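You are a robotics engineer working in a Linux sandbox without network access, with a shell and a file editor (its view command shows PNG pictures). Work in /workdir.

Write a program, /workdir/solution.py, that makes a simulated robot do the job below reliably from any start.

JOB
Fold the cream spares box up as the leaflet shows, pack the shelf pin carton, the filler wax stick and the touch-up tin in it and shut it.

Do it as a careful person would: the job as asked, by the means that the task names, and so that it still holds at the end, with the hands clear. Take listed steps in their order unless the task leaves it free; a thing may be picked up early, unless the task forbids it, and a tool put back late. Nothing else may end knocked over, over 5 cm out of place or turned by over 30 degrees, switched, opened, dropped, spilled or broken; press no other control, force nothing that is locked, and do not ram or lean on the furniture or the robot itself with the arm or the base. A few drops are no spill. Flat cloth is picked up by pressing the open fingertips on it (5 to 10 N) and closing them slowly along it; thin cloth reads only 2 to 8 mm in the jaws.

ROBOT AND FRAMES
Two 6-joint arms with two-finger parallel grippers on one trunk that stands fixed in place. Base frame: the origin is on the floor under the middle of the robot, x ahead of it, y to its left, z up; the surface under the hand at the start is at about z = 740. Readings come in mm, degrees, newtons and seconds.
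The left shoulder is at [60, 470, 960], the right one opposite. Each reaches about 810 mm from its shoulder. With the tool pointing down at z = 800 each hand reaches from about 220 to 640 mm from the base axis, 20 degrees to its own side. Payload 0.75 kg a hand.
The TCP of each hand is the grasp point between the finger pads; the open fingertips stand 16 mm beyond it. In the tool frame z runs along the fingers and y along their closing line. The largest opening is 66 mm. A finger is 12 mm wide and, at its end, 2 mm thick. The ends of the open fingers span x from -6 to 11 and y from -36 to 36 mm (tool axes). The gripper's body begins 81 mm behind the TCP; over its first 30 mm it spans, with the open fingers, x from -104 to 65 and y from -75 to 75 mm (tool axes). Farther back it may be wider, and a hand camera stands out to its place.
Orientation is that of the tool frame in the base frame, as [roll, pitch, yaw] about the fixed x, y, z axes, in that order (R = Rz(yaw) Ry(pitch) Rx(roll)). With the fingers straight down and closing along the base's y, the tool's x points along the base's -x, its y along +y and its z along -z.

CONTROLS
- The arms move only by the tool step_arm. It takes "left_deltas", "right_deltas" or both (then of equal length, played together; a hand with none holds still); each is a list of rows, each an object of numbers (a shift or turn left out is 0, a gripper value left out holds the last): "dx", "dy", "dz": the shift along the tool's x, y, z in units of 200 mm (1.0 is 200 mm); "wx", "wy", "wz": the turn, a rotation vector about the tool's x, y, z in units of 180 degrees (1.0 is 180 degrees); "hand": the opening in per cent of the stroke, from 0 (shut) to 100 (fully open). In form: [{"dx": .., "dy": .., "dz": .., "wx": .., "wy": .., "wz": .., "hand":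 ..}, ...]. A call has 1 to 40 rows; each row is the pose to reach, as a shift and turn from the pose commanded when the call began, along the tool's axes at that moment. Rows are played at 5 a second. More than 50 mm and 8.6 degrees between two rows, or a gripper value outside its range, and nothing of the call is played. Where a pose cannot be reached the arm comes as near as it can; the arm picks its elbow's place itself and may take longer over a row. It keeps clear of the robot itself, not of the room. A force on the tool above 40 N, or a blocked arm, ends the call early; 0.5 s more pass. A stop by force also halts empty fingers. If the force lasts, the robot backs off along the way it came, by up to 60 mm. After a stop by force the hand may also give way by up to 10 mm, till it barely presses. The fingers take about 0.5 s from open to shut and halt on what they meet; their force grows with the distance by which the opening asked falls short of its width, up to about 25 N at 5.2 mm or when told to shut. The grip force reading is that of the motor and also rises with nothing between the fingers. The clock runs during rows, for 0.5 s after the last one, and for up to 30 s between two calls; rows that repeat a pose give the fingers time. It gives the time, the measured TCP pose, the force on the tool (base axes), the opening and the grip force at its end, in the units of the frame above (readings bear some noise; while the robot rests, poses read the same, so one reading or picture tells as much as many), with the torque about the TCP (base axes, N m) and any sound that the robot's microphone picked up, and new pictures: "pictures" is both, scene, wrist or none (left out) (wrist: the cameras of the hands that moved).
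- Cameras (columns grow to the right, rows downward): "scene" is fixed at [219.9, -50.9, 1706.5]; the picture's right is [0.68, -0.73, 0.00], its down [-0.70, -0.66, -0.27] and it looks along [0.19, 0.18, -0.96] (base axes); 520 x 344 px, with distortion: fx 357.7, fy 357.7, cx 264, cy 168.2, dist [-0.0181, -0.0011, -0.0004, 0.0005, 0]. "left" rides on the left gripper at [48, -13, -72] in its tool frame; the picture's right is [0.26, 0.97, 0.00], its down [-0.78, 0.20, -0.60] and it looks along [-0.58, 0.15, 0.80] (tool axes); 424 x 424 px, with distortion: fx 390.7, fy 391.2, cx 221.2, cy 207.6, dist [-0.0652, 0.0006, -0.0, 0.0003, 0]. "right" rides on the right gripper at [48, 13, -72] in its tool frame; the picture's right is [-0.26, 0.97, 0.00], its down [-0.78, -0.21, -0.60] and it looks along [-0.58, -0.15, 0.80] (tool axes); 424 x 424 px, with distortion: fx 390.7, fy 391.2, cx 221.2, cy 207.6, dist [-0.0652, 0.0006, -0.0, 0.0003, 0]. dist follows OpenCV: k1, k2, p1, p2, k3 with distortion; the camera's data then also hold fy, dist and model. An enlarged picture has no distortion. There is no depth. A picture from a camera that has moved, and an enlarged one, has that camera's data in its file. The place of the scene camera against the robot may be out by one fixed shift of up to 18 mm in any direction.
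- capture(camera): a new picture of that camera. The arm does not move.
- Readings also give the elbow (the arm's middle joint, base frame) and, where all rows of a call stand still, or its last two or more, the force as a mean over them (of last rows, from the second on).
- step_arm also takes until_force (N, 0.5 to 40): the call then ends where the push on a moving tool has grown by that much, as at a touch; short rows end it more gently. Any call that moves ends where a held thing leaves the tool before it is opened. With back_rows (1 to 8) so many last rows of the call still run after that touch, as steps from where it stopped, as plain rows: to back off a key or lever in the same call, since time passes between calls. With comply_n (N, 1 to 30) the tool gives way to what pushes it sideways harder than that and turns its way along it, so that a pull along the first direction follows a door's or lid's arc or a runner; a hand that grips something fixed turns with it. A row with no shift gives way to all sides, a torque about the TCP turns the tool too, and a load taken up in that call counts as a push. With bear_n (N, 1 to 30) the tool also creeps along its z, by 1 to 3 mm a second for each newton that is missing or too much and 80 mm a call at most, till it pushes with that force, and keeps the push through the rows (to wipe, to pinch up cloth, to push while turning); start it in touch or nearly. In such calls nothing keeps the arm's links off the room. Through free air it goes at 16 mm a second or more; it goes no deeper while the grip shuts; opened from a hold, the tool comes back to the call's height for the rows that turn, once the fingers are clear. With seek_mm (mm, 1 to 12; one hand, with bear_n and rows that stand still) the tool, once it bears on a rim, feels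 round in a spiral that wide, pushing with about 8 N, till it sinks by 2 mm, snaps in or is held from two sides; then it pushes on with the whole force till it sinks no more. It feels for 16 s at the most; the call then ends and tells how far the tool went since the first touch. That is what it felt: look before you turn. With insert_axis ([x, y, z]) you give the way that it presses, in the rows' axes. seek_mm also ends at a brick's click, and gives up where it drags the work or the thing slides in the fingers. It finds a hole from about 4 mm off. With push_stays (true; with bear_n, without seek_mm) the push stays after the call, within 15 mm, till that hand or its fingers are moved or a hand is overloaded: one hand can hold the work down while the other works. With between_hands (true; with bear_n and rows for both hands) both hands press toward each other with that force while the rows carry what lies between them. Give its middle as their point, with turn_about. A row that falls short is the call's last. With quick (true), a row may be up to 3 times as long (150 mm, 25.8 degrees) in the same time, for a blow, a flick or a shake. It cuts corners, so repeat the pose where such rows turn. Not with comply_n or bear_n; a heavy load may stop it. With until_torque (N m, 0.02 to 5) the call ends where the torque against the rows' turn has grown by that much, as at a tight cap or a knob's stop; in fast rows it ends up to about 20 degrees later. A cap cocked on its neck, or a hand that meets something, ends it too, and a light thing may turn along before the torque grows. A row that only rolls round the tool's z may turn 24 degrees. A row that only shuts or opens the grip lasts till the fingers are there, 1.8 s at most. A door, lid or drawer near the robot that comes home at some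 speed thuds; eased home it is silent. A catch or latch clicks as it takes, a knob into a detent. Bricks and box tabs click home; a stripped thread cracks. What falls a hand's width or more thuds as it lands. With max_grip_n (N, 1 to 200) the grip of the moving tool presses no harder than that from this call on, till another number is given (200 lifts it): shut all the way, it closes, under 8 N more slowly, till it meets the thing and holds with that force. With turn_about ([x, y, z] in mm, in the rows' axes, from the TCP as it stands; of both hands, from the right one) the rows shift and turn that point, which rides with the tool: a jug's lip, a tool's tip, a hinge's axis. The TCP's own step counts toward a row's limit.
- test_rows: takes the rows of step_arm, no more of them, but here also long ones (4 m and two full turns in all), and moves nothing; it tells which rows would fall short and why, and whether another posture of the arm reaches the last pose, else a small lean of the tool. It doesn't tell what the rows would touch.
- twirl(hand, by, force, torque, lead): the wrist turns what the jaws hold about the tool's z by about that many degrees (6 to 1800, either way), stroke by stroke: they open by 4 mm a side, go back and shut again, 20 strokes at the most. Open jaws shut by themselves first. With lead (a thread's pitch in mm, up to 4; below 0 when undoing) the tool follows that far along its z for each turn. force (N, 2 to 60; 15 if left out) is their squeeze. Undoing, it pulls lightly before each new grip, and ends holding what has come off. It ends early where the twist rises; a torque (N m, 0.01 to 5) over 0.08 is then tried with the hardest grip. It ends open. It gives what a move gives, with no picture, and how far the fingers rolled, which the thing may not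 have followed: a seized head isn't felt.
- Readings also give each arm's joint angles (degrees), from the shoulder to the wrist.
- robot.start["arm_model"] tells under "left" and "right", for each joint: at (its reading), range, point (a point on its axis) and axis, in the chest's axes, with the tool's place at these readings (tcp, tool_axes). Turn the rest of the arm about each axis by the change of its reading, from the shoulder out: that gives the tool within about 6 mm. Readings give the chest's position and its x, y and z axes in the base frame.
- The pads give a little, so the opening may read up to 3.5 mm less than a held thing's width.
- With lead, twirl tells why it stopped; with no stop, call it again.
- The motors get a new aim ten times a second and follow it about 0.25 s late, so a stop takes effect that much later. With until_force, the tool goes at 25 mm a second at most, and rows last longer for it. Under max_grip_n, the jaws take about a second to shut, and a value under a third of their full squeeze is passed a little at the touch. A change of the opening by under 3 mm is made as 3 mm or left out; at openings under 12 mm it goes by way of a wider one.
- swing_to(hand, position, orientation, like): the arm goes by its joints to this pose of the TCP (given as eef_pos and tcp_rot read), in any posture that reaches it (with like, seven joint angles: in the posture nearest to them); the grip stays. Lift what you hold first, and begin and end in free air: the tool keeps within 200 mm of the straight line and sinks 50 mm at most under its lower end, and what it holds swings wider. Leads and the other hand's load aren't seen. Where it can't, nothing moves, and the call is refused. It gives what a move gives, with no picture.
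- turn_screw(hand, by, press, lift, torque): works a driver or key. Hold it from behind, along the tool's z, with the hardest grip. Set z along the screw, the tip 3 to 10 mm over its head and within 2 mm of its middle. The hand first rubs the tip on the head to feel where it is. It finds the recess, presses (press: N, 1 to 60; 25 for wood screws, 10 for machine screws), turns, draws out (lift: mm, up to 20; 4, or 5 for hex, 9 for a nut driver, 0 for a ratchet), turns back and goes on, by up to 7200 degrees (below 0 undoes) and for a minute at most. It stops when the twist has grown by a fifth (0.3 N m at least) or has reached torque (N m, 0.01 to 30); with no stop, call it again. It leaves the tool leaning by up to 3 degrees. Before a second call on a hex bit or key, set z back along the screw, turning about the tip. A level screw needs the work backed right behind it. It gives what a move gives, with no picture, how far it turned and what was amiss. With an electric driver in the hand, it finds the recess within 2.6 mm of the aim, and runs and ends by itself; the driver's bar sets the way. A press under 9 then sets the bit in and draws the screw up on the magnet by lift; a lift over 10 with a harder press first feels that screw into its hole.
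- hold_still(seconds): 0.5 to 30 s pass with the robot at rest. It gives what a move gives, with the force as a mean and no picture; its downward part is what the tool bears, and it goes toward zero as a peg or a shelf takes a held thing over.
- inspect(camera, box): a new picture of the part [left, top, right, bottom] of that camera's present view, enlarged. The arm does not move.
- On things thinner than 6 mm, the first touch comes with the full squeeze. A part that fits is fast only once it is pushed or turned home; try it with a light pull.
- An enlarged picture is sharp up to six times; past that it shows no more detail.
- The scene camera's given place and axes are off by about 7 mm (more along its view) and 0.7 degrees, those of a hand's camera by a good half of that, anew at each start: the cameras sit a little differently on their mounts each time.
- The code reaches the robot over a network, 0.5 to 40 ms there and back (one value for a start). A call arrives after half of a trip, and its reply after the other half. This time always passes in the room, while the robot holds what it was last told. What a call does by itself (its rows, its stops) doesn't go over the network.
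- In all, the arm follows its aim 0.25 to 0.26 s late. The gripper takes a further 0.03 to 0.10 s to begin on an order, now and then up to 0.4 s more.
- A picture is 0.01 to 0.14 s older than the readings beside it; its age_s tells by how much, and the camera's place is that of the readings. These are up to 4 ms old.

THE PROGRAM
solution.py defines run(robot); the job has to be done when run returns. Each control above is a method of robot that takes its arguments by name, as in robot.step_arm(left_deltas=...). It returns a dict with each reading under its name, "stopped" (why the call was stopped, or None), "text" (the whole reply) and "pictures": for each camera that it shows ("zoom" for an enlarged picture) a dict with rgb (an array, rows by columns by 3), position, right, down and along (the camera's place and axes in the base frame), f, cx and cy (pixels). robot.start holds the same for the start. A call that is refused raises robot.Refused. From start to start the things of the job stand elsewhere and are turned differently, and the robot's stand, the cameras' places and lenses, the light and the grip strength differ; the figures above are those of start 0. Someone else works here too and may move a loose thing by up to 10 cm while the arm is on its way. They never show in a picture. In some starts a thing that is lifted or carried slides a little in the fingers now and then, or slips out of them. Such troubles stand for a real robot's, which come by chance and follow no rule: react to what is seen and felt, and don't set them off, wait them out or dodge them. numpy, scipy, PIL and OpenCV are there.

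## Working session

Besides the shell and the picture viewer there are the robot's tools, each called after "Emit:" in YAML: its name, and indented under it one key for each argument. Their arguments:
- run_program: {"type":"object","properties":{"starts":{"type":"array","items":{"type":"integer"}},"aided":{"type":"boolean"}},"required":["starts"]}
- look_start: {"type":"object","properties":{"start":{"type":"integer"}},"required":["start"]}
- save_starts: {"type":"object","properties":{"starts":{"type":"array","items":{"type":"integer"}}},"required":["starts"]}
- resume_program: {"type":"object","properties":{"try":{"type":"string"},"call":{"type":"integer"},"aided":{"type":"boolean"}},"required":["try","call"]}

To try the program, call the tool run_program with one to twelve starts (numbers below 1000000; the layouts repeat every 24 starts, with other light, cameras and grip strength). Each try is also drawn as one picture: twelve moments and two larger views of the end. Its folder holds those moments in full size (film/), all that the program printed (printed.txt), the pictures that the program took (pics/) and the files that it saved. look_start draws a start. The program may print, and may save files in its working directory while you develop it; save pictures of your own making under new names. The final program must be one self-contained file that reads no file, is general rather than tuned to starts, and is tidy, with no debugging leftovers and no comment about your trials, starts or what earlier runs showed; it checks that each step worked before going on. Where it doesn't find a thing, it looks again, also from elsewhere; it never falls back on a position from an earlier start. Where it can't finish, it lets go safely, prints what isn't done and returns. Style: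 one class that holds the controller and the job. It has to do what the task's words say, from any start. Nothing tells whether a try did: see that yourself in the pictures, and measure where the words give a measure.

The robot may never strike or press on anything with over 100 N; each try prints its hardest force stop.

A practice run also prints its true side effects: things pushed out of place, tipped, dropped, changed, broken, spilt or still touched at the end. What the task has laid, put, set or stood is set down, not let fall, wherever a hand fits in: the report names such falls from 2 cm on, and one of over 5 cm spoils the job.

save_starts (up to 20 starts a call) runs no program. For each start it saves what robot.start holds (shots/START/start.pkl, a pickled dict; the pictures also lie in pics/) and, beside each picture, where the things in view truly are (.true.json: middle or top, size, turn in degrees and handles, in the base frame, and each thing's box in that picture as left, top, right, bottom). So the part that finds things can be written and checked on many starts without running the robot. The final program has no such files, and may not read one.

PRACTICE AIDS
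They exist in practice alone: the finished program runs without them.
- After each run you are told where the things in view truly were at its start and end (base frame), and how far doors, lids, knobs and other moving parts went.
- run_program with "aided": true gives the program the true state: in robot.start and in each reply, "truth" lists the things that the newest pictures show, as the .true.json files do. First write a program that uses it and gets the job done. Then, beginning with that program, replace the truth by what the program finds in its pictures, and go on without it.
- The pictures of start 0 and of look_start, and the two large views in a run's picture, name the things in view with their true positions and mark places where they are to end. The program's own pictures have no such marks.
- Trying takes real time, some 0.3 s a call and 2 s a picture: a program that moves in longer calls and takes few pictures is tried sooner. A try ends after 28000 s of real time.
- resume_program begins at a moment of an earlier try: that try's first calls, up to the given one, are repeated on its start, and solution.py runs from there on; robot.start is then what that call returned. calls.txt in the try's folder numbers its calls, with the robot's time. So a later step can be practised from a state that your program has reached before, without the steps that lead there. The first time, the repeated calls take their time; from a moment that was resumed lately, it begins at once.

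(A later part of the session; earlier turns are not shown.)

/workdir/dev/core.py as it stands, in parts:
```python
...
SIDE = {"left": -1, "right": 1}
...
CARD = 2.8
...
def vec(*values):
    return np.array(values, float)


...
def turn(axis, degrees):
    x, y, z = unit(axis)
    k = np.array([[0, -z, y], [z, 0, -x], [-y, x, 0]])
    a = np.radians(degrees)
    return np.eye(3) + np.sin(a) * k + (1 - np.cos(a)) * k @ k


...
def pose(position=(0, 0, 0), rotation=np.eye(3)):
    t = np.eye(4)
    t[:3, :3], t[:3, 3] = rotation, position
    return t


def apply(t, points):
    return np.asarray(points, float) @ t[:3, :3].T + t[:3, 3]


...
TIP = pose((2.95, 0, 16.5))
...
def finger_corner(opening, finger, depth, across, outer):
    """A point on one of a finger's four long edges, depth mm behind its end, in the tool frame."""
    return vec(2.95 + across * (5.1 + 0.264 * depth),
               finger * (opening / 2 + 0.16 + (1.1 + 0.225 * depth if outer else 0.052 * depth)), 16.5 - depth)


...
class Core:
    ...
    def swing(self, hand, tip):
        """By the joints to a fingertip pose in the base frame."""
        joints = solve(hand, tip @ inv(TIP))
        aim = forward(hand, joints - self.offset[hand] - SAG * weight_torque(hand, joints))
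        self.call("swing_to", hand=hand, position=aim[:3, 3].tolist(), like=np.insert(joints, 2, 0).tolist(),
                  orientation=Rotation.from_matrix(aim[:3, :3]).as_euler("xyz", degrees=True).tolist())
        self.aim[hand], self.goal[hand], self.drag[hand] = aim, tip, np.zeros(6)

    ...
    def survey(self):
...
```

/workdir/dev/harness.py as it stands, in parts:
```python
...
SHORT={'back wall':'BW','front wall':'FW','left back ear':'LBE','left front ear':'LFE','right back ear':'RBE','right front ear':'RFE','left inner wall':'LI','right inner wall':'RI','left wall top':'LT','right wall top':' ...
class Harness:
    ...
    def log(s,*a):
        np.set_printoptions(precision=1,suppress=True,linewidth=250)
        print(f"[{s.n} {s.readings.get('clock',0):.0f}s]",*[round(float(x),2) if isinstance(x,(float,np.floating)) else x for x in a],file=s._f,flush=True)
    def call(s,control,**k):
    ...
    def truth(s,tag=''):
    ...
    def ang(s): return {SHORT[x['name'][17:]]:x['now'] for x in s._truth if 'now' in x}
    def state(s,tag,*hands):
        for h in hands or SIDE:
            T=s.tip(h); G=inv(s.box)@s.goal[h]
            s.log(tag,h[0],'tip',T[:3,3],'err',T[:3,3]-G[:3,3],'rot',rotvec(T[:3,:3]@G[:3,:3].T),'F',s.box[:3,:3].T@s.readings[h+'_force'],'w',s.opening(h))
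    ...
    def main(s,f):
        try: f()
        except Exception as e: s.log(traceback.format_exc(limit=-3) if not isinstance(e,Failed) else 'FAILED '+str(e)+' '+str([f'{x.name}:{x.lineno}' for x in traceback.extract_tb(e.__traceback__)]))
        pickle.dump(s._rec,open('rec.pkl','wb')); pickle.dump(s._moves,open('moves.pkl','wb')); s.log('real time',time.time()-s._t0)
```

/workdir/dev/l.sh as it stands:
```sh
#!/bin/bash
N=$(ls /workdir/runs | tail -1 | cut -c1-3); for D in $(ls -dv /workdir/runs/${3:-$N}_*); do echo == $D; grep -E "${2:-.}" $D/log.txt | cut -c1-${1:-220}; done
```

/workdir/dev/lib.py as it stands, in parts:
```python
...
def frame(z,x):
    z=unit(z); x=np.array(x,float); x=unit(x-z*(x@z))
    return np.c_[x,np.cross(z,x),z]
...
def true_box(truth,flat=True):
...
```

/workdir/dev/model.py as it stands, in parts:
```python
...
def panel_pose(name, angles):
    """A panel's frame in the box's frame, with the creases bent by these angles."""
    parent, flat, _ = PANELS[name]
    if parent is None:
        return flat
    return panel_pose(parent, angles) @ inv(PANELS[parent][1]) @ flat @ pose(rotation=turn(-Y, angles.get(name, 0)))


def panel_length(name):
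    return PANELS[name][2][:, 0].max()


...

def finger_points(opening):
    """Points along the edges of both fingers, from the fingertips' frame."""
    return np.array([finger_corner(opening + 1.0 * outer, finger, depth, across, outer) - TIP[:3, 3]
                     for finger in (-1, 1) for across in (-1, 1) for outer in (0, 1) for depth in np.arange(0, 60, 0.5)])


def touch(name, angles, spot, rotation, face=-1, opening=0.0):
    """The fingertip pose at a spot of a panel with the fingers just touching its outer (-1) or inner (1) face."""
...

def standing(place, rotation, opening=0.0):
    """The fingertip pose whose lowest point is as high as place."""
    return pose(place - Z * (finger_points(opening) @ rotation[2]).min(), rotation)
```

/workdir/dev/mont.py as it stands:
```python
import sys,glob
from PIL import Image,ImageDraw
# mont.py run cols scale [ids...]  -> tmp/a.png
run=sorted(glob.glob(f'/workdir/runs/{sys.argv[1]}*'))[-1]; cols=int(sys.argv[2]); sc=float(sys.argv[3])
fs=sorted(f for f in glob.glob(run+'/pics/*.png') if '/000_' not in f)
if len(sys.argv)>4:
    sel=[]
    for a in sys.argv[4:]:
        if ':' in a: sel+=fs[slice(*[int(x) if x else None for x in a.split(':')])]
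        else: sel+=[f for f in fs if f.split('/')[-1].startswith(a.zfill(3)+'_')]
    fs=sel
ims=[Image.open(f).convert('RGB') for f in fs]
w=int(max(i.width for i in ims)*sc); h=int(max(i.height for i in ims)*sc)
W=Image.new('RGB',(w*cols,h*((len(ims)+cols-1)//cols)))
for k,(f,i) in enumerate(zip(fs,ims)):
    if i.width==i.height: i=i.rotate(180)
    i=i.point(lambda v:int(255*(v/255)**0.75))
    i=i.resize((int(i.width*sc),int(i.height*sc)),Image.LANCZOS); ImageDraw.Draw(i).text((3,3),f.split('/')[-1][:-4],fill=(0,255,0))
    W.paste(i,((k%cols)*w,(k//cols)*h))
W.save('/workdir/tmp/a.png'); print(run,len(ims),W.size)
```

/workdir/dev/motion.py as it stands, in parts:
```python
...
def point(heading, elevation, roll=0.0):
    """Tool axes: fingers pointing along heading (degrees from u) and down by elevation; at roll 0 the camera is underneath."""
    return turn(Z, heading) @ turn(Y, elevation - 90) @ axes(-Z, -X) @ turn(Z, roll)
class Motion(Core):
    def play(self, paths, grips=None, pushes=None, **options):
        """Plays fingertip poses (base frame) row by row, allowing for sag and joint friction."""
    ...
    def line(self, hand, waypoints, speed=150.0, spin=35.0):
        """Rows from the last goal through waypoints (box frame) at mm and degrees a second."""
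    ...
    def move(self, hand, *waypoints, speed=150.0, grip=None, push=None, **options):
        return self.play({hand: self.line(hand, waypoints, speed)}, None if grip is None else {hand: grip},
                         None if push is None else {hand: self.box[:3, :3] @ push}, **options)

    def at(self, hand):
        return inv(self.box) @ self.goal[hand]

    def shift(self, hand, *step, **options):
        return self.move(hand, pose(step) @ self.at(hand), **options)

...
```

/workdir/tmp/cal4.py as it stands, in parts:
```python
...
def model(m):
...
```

```bash
cd /workdir && dev/l.sh 200; python3 dev/mont.py 021 5 0.7
```

```text
== /workdir/runs/021_start18
[31 35s] resumed /workdir/runs/017_start18/ck_31_cal_35.4_335.pkl 35.4_335
[35 41s] TRUTH held  | box err [-1.1  1.5] 0.09 tilt 0 z 742.0
[35 41s] held r tip [29.7 80.5  5.5] err [-0.3  0.5  0.6] rot [0.  0.1 0.2] F [ 4.7 -3.7 22.5] w 0.0
[36 43s] LIFT left back ear 70 25 level 0 push 4 rot 0 speed 30
[36 43s] TRUTH   | box err [-1.1  1.6] 0.01 tilt 0 z 742.0
[38 46s] pry [-2.1  1.1 -0.2]
[39 47s] pry [-0.1  0.6  0.1] [-5.8 -6.7  2. ]
[40 48s] pry [-1.1  0.8 -0.2] [-6.  -7.   3.3]
[41 49s] pushed l tip [-128.4   79.8    5.1] err [-2.9  0.8 -0.9] rot [-0.3  0.3  0.3] F [-9.  -6.7  2.2] w 25.4
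[41 49s] TRUTH   | box err [0. 0.] 0.0 tilt 0 z 742.0
[43 50s] at 5 5.7
[43 50s]  l tip [-128.3   79.5    9.7] err [-0.9  0.5  0.2] rot [-0.1  0.1  0.2] F [ 2.4  8.8 -3.7] w 25.0
[45 51s] at 10 0.3
[45 51s]  l tip [-121.7   74.6   14.6] err [ 5.2 -4.4  0.8] rot [ 0.  -0.1 -0.3] F [ 1.8  3.7 -3.3] w 24.6
[47 51s] at 15 0.3
[47 51s]  l tip [-118.5   73.8   18.7] err [ 7.4 -5.2  0.6] rot [-0.2 -0.3 -0.4] F [ 0.4  0.2 -3.5] w 24.6
[49 52s] at 20 0.3
[49 52s]  l tip [-117.1   73.9   22. ] err [ 7.6 -5.1 -0.2] rot [-0.1 -0.4 -0.5] F [-0.5 -0.1 -4.8] w 24.6
[51 53s] at 25 0.3
[51 53s]  l tip [-115.7   74.1   26.3] err [ 7.4 -4.9  0.1] rot [-0.  -0.5 -0.6] F [-0.3  0.2 -4.5] w 24.6
[52 54s] at 30 0.3
[52 54s]  l tip [-113.9   73.6   29.1] err [ 7.2 -5.4 -0.9] rot [-0.1 -0.1 -0.6] F [ 0.2 -0.8 -4.7] w 24.6
[53 54s] at 35 0.3
[53 54s]  l tip [-112.9   73.2   32.4] err [ 6.  -5.8 -1.2] rot [-0.2 -0.1 -0.6] F [-1.   0.1 -4.1] w 24.6
[54 55s] at 40 0.3
[54 55s]  l tip [-111.1   73.8   35.6] err [ 5.2 -5.2 -1.5] rot [-0.2 -0.2 -0.6] F [-0.9  0.8 -3.7] w 24.6
[55 56s] at 45 0.3
[55 56s]  l tip [-108.9   73.5   37.8] err [ 4.5 -5.5 -2.5] rot [-0.2 -0.2 -0.6] F [-0.3 -0.5 -4.4] w 24.6
[56 57s] released 0.3
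[56 57s] LIFT left back ear 70 25 level 0 push 4 rot 0 speed 30
[56 57s] TRUTH   | box err [0. 0.] 0.0 tilt 0 z 742.0
[58 60s] pry [-1.5  0.2  0.1]
[59 61s] pry [-0.7  1.6 -0.1] [-6.4 -7.8  3.1]
[60 62s] pry [-1.2  1.3 -0.1] [-5.7 -6.1  2.5]
[61 62s] pushed l tip [-128.3   80.2    5.2] err [-2.3  1.2 -0.5] rot [-0.2  0.3  0.2] F [-10.   -6.7   3.3] w 25.4
[61 62s] TRUTH   | box err [-0.2 -0. ] -0.04 tilt 0 z 742.0
[62 65s] at 45 0.0
[62 65s]  l tip [-108.9   74.    37.3] err [ 4.5 -5.  -3. ] rot [-0.1 -0.2 -0.8] F [-0.7 -0.5 -3.8] w 24.6
[63 66s] released 0.0
[63 66s] LIFT left back ear 70 25 level -0.7 push 4 rot 0 speed 30
[63 66s] TRUTH   | box err [-0.1 -0. ] -0.02 tilt 0 z 742.0
[65 68s] pry [-3.1  0.7  0.6]
[66 70s] pry [-1.3  1.3  0.7] [-5.5 -5.7  6.5]
[67 71s] pry [-2.   1.7  0.7] [-7.4 -5.4  4.9]
[68 72s] pushed l tip [-128.6   81.1    4.9] err [-3.   2.1  0.5] rot [-0.1  0.2  0.5] F [-8.2 -4.2  3.5] w 25.4
[68 72s] TRUTH   | box err [-0.1 -0. ] -0.02 tilt 0 z 742.0
[69 74s] at 45 0.0
[69 74s]  l tip [-108.6   72.8   37.7] err [ 5.3 -6.2 -2.1] rot [-0.2  0.1 -0.6] F [-0.2 -0.7 -4.1] w 24.6
[70 75s] released 0.0
[70 75s] LIFT left back ear 70 25 level 0 push 9 rot 0 speed 30
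[70 75s] TRUTH   | box err [-0.1 -0. ] -0.02 tilt 0 z 742.0
[72 78s] pry [-1.3  0.8  0.7]
[73 79s] pry [-0.6  0.5 -0.2] [-5.  -5.9  3.5]
[74 80s] pry [-1.1  0.7 -0.3] [-5.8 -6.4  1.9]
[75 81s] pushed l tip [-128.2   79.9    5. ] err [-1.9  0.9 -0.1] rot [-0.2  0.3  0.3] F [-13.   -5.9   1.9] w 25.7
[75 81s] TRUTH   | box err [ 0. -0.] -0.0 tilt 0 z 742.0
[76 84s] at 45 41.1
[76 84s]  l tip [-116.5   79.9   37.9] err [-3.1  0.9 -2.4] rot [0.1 0.1 0.3] F [-6.1  0.8 -0.5] w 25.4
[77 85s] released 16.6
[77 85s] real time 73.09
/workdir/runs/021_start18 5 (1480, 296)
```

View /workdir/tmp/a.png

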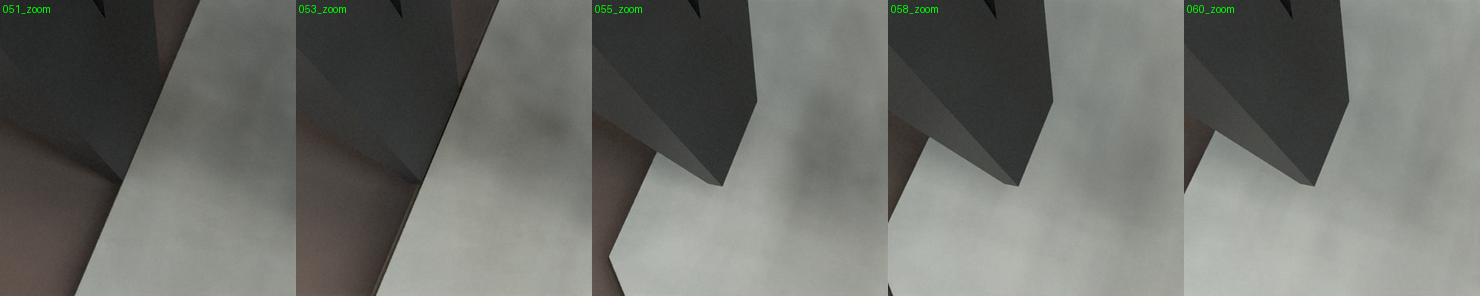

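```bash
cd /workdir
cat > dev/fold.py <<'E'
from motion import *
from model import *


def lean(hand, heading, elevation, roll=0.0):
    """Tool axes as point gives them for the left hand, mirrored for the right."""
    return point(heading, elevation, roll) if hand == "left" else point(180 - heading, elevation, -roll)


class Fold(Motion):
    def press(self, hand, place, rotation, force=15.0):
        """Holds the card down with the shut fingertips."""
        tip = standing(place, rotation)
        self.move(hand, pose(10 * Z) @ tip, grip=0)
        self.move(hand, tip, speed=20)
        self.move(hand, tip, push=-force * Z)

    def unpress(self, hand, height=60):
        self.shift(hand, 0, 0, 0, push=0 * Z)
        self.shift(hand, 0, 0, height)

    def pry(self, hand, carrier, rotation, opening, top=40, force=10.0):
        """Raises a flat flap by friction on its edge; carrier(angle) is the frame of that edge, x outward."""
        edge = carrier(0)
        points = finger_points(opening) @ rotation.T
        points = points[points[:, 2] < points[:, 2].min() + CARD]
        ahead = points @ edge[:3, 0]
        contact = points[ahead < ahead.min() + 0.3].mean(0)
        contact[2] = points[:, 2].min() + CARD / 2

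        def place(angle, out, up=0.0):
            return pose(apply(carrier(angle), (out, 0, 0)) - contact + up * Z, rotation)

        self.move(hand, place(0, 10, 25), place(0, 8, 7), grip=opening)
        self.move(hand, place(0, 5, 1), place(0, 3), speed=15)
        sink = np.clip(self.tip(hand)[2, 3] - place(0, 3)[2, 3], -0.5, 2.5)
        self.move(hand, place(0, -1.5, -sink), speed=12)
        self.log("pry", sink, self.tip(hand)[:3, 3] - place(0, 0)[:3, 3])
        self.move(hand, place(0, -1.5, -sink), push=-force * edge[:3, 0])
        self.log("pry", self.tip(hand)[:3, 3] - place(0, 0)[:3, 3])
        self.move(hand, *[place(a, -1.5) for a in np.linspace(0, top, 6)[1:]], push=-force * carrier(top)[:3, 0])
        overshoot = (place(top, 0) - self.tip(hand))[:3, 3] @ carrier(top)[:3, 0]
        self.log("pry over", overshoot, self.tip(hand)[:3, 3] - place(top, 0)[:3, 3])
        self.truth()
        self.move(hand, place(top, 0), place(top, 5), place(top, 12), push=0 * Z)
        return overshoot < 5
E
cat > solution.py <<'E'
import sys,os; sys.path.insert(0,'/workdir/dev')
from harness import *
from fold import *
V=int(os.getcwd().split('_start')[-1].split('_')[0].split('/')[0])//24
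class J(Harness,Fold):
    def lift(s,h,name,sp,R,w):
        L=panel_length(name); car=lambda a:panel_pose(name,{name:a})@pose((L,sp,0))
        s.swing(h,s.box@pose(apply(car(0),(0,0,90)),R))
        for i in range(3):
            s.truth(); s.box=s.true_box.copy()
            ok=s.pry(h,car,R,w); s.log('released',ok,s.a(name))
            if s.a(name)>8: break
        s.shift(h,0,0,0,grip=0); assert s.a(name)>8
    def a(s,name): return s.ang().get(SHORT[name])
    def sweep(s,h,name,sp,R,tgt,dwell=0):
        L=panel_length(name); a=s.a(name)
        def P(t,depth=7,off=0):
            Q=panel_pose(name,{name:t}); z=Q[:3,:3].T@R[:,2]
            r=L-7*(abs(z[0])/np.hypot(z[0],z[2]) if z[2]<0 else 1)
            T=pose(Q[:3,:3]@vec(7-depth,0,-off))@touch(name,{name:t},(r,sp),R)
            T[2,3]=max(T[2,3],standing(1*Z,R)[2,3]); return T
        s.move(h,P(a-3,-6,2),P(a-3,7,2),speed=60)
        s.move(h,*[P(t) for t in np.arange(a+10,tgt,10)],P(tgt),speed=100); s.log('at',tgt,s.a(name),'dwell',dwell); s.state('',h)
        while dwell>0: s.call('hold_still',seconds=min(dwell,30)); dwell-=30; s.log('   held',s.a(name))
        lo=max(.35*tgt,a-5)
        s.move(h,*[P(t) for t in np.arange(tgt-15,lo,-15)],P(lo),P(lo,-10),speed=100); s.log('released',s.a(name)); s.truth()
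    def back(s,h,name,sp,R,tgt):
        L=panel_length(name); a=s.a(name)
        def P(t,d=0): return pose(d*panel_pose(name,{name:t})[:3,0])@touch(name,{name:t},(L-8,sp),R,1)
        def O(t): return pose(apply(panel_pose(name,{name:t}),(L+20,sp,0)),R)
        s.move(h,O(a-25),O(a+15),P(min(a,90)+10),*[P(t) for t in np.arange(a,tgt,-10)],P(tgt),speed=100); s.log('back at',tgt,s.a(name))
        s.move(h,*[P(t) for t in np.arange(tgt+10,a,10)],P(min(a,90)+10),O(a+15),O(tgt-10),speed=100); s.log('released',s.a(name))
    def go(s):
        s.survey(); s.truth()
        h='left'
        if V<4:
            R=lean('right',10,55); s.swing('right',s.box@pose((65,80,80),R)); s.press('right',vec(65,80,CARD),R); name,sp,R='left back ear',-25,point(0,70,-90)
            s.lift(h,name,sp,R,25)
        else:
            for hh,g in SIDE.items():
                R=lean(hh,30,70); s.swing(hh,s.box@pose((g*130,0,80),R)); s.press(hh,vec(g*130,0,CARD),R,6)
            s.play({hh:s.line(hh,[pose((0,30,0))@s.at(hh)],60) for hh in SIDE}); s.box=s.box@pose((0,30,0)); s.truth('dragged')
            for hh in SIDE: s.unpress(hh)
            s.truth('dragged'); s.box=s.true_box.copy()
            s.press('right',vec(30,35,CARD),lean('right',0,50)); name,sp='front wall',-30
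            R=turn(Y,-20)@(point(90,80,90) if V==4 else point(90,85,0))
            s.lift(h,name,sp,R,0); R=point(0,55,-90); s.move(h,pose((-30,-125,40),R))
        seq={0:[(90,30),(90,60)],1:[(135,0),(135,0),(135,10),(135,30)],2:[(170,0),(170,10),(170,30)],3:[(155,5)],4:[(90,0),(135,0),(170,0),(170,10)],5:[(170,5)]}[V]
        for t,d in seq: s.sweep(h,name,sp,R,t,d)
        if V in(3,5):
            a=s.a(name)
            for d in (10,20,35,50): s.back(h,name,sp,point(0,90,-90) if V==3 else R,a-d)
def run(robot):
    j=J(robot); j.main(j.go)
E
cat > tmp/t.py <<'E'
import sys; sys.path.insert(0,'dev')
from fold import *
np.set_printoptions(precision=1,suppress=True)
for name,sp,R in (('left back ear',-25,point(0,70,-90)),('front wall',-30,point(0,55,-90))):
  L=panel_length(name)
  for t in (10,20,40,60,70,80,90,120,170):
    Q=panel_pose(name,{name:t}); z=Q[:3,:3].T@R[:,2]
    r=L-7*(abs(z[0])/np.hypot(z[0],z[2]) if z[2]<0 else 1)
    print(name,t,touch(name,{name:t},(r,sp),R)[:3,3],touch(name,{name:t},(L-8,sp),R,1)[:3,3],apply(Q,(L,sp,0)))
E
python3 tmp/t.py
```

```text
left back ear 10 [-139.2   79.    -8.1] [-131.3   79.    11. ] [-139.5   79.    10.2]
left back ear 20 [-137.6   79.     4.5] [-128.9   79.    18.3] [-137.3   79.    18.6]
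left back ear 40 [-129.8   79.    22.9] [-120.5   79.    30.9] [-128.5   79.    33.8]
left back ear 60 [-116.9   79.    36. ] [-108.1   79.    39.9] [-115.1   79.    45. ]
left back ear 70 [-109.1   79.    40.6] [-99.8  79.   42.9] [-107.1   79.    48.8]
left back ear 80 [-100.8   79.    43.5] [-90.9  79.   44.3] [-98.7  79.   51. ]
left back ear 90 [-93.   79.   44.8] [-81.6  79.   43.8] [-89.9  79.   51.8]
left back ear 120 [-70.4  79.   40.3] [-51.1  79.   28. ] [-64.7  79.   45. ]
left back ear 170 [-47.5  79.   10.6] [-37.3  79.  -52.9] [-40.3  79.   10.2]
front wall 10 [ -30.  -123.6  -48.9] [ -30.  -105.6   13.8] [ -30.  -114.1   12. ]
front wall 20 [ -30.  -130.4  -37.3] [ -30.  -102.4   23.4] [ -30.  -111.3   22.3]
front wall 40 [ -30.  -116.6   14.7] [-30.  -91.1  39.6] [ -30.  -100.7   40.6]
front wall 60 [-30.  -96.   40.6] [-30.  -75.   50.5] [-30.  -84.5  54.2]
front wall 70 [-30.  -85.6  47.8] [-30.  -65.9  53.5] [-30.  -74.9  58.7]
front wall 80 [-30.  -74.6  52.7] [-30.  -55.2  55. ] [-30.  -64.6  61.5]
front wall 90 [-30.  -63.5  55.4] [-30.  -44.1  54.4] [-30.  -54.   62.4]
front wall 120 [-30.  -32.5  51.3] [-30.  -10.7  37.6] [-30.  -23.5  54.2]
front wall 170 [-30.   -1.4  14. ] [-30.    8.9 -50. ] [-30.    6.1  12. ]
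```

```bash
cd /workdir && python3 - <<'E'
s=open('dev/model.py').read()
i=s.index('def finger_points'); j=s.index('def standing')
s=s[:i]+'''def finger_points(opening, depths=(0, 1, 2, 3)):
    """Points on the edges of both fingers at these depths behind their ends, from the fingertips' frame."""
    return np.array([finger_corner(opening + 1.0 * outer, finger, depth, across, outer) - TIP[:3, 3]
                     for finger in (-1, 1) for across in (-1, 1) for outer in (0, 1) for depth in depths])


def touch(edge, rotation, overlap=8.0, face=-1, opening=0.0):
    """The fingertip pose that meets a panel's outer (-1) or inner (1) face, reaching overlap mm past its edge."""
    points = finger_points(opening, (0, overlap))
    local = points @ rotation.T @ edge[:3, :3]
    gap = face * local[:, 2]
    out = np.average(local[:, 0] + points[:, 2], weights=np.exp(gap.min() - gap)) + overlap
    return pose(apply(edge, (-out, 0, face * (CARD / 2 - gap.min()))), rotation)


def rim(name, along=0.0, angles=None):
    """The frame of a point on a panel's free edge, as a function of its crease's angle."""
    return lambda angle: panel_pose(name, {**(angles or {}), name: angle}) @ pose((panel_length(name), along, 0))


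'''+s[j:]
open('dev/model.py','w').write(s)
s=open('solution.py').read()
s=s.replace("""            Q=panel_pose(name,{name:t}); z=Q[:3,:3].T@R[:,2]
            r=L-7*(abs(z[0])/np.hypot(z[0],z[2]) if z[2]<0 else 1)
            T=pose(Q[:3,:3]@vec(7-depth,0,-off))@touch(name,{name:t},(r,sp),R)
""","""            T=touch(rim(name,sp)(t)@pose((7-depth,0,-off)),R)
""").replace("return pose(d*panel_pose(name,{name:t})[:3,0])@touch(name,{name:t},(L-8,sp),R,1)","return touch(rim(name,sp)(t)@pose((d,0,0)),R,face=1)")
open('solution.py','w').write(s)
E
cat > tmp/t.py <<'E'
import sys; sys.path.insert(0,'dev')
from fold import *
np.set_printoptions(precision=1,suppress=True)
for name,sp,R in (('left back ear',-25,point(0,70,-90)),('front wall',-30,point(0,55,-90))):
  for t in (10,20,40,60,70,80,90,120,170):
    E=rim(name,sp)(t)
    print(name,t,touch(E,R)[:3,3],touch(E,R,face=1)[:3,3],E[:3,3])
E
python3 tmp/t.py
```

```text
left back ear 10 [-139.5   79.    -0.1] [-130.6   79.    10.9] [-139.5   79.    10.2]
left back ear 20 [-137.9   79.     8.4] [-128.2   79.    18. ] [-137.3   79.    18.6]
left back ear 40 [-129.9   79.    23.9] [-120.1   79.    30.5] [-128.5   79.    33.8]
left back ear 60 [-116.9   79.    35.6] [-107.9   79.    39.6] [-115.1   79.    45. ]
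left back ear 70 [-109.1   79.    39.5] [-99.7  79.   42.9] [-107.1   79.    48.8]
left back ear 80 [-100.7   79.    42.2] [-91.2  79.   44.9] [-98.7  79.   51. ]
left back ear 90 [-93.   79.   43.3] [-82.4  79.   45.4] [-89.9  79.   51.8]
left back ear 120 [-71.2  79.   38.8] [-57.7  79.   37.6] [-64.7  79.   45. ]
left back ear 170 [-48.2  79.   10.5] [-38.2  79.    0.5] [-40.3  79.   10.2]
front wall 10 [ -30.  -120.5    1.8] [ -30.  -102.2   13.2] [ -30.  -114.1   12. ]
front wall 20 [ -30.  -119.1   12.4] [-30.  -98.3  21.9] [ -30.  -111.3   22.3]
front wall 40 [ -30.  -109.2   31.2] [-30.  -88.4  37.4] [ -30.  -100.7   40.6]
front wall 60 [-30.  -93.4  45.7] [-30.  -74.1  48.8] [-30.  -84.5  54.2]
front wall 70 [-30.  -83.8  50.8] [-30.  -65.6  52.7] [-30.  -74.9  58.7]
front wall 80 [-30.  -73.5  54.2] [-30.  -55.6  55.2] [-30.  -64.6  61.5]
front wall 90 [-30.  -62.6  55.7] [-30.  -45.4  55.7] [-30.  -54.   62.4]
front wall 120 [-30.  -33.9  48.8] [-30.  -14.6  45.7] [-30.  -23.5  54.2]
front wall 170 [-30.   -5.8  13.2] [-30.   12.5   1.8] [-30.    6.1  12. ]
```

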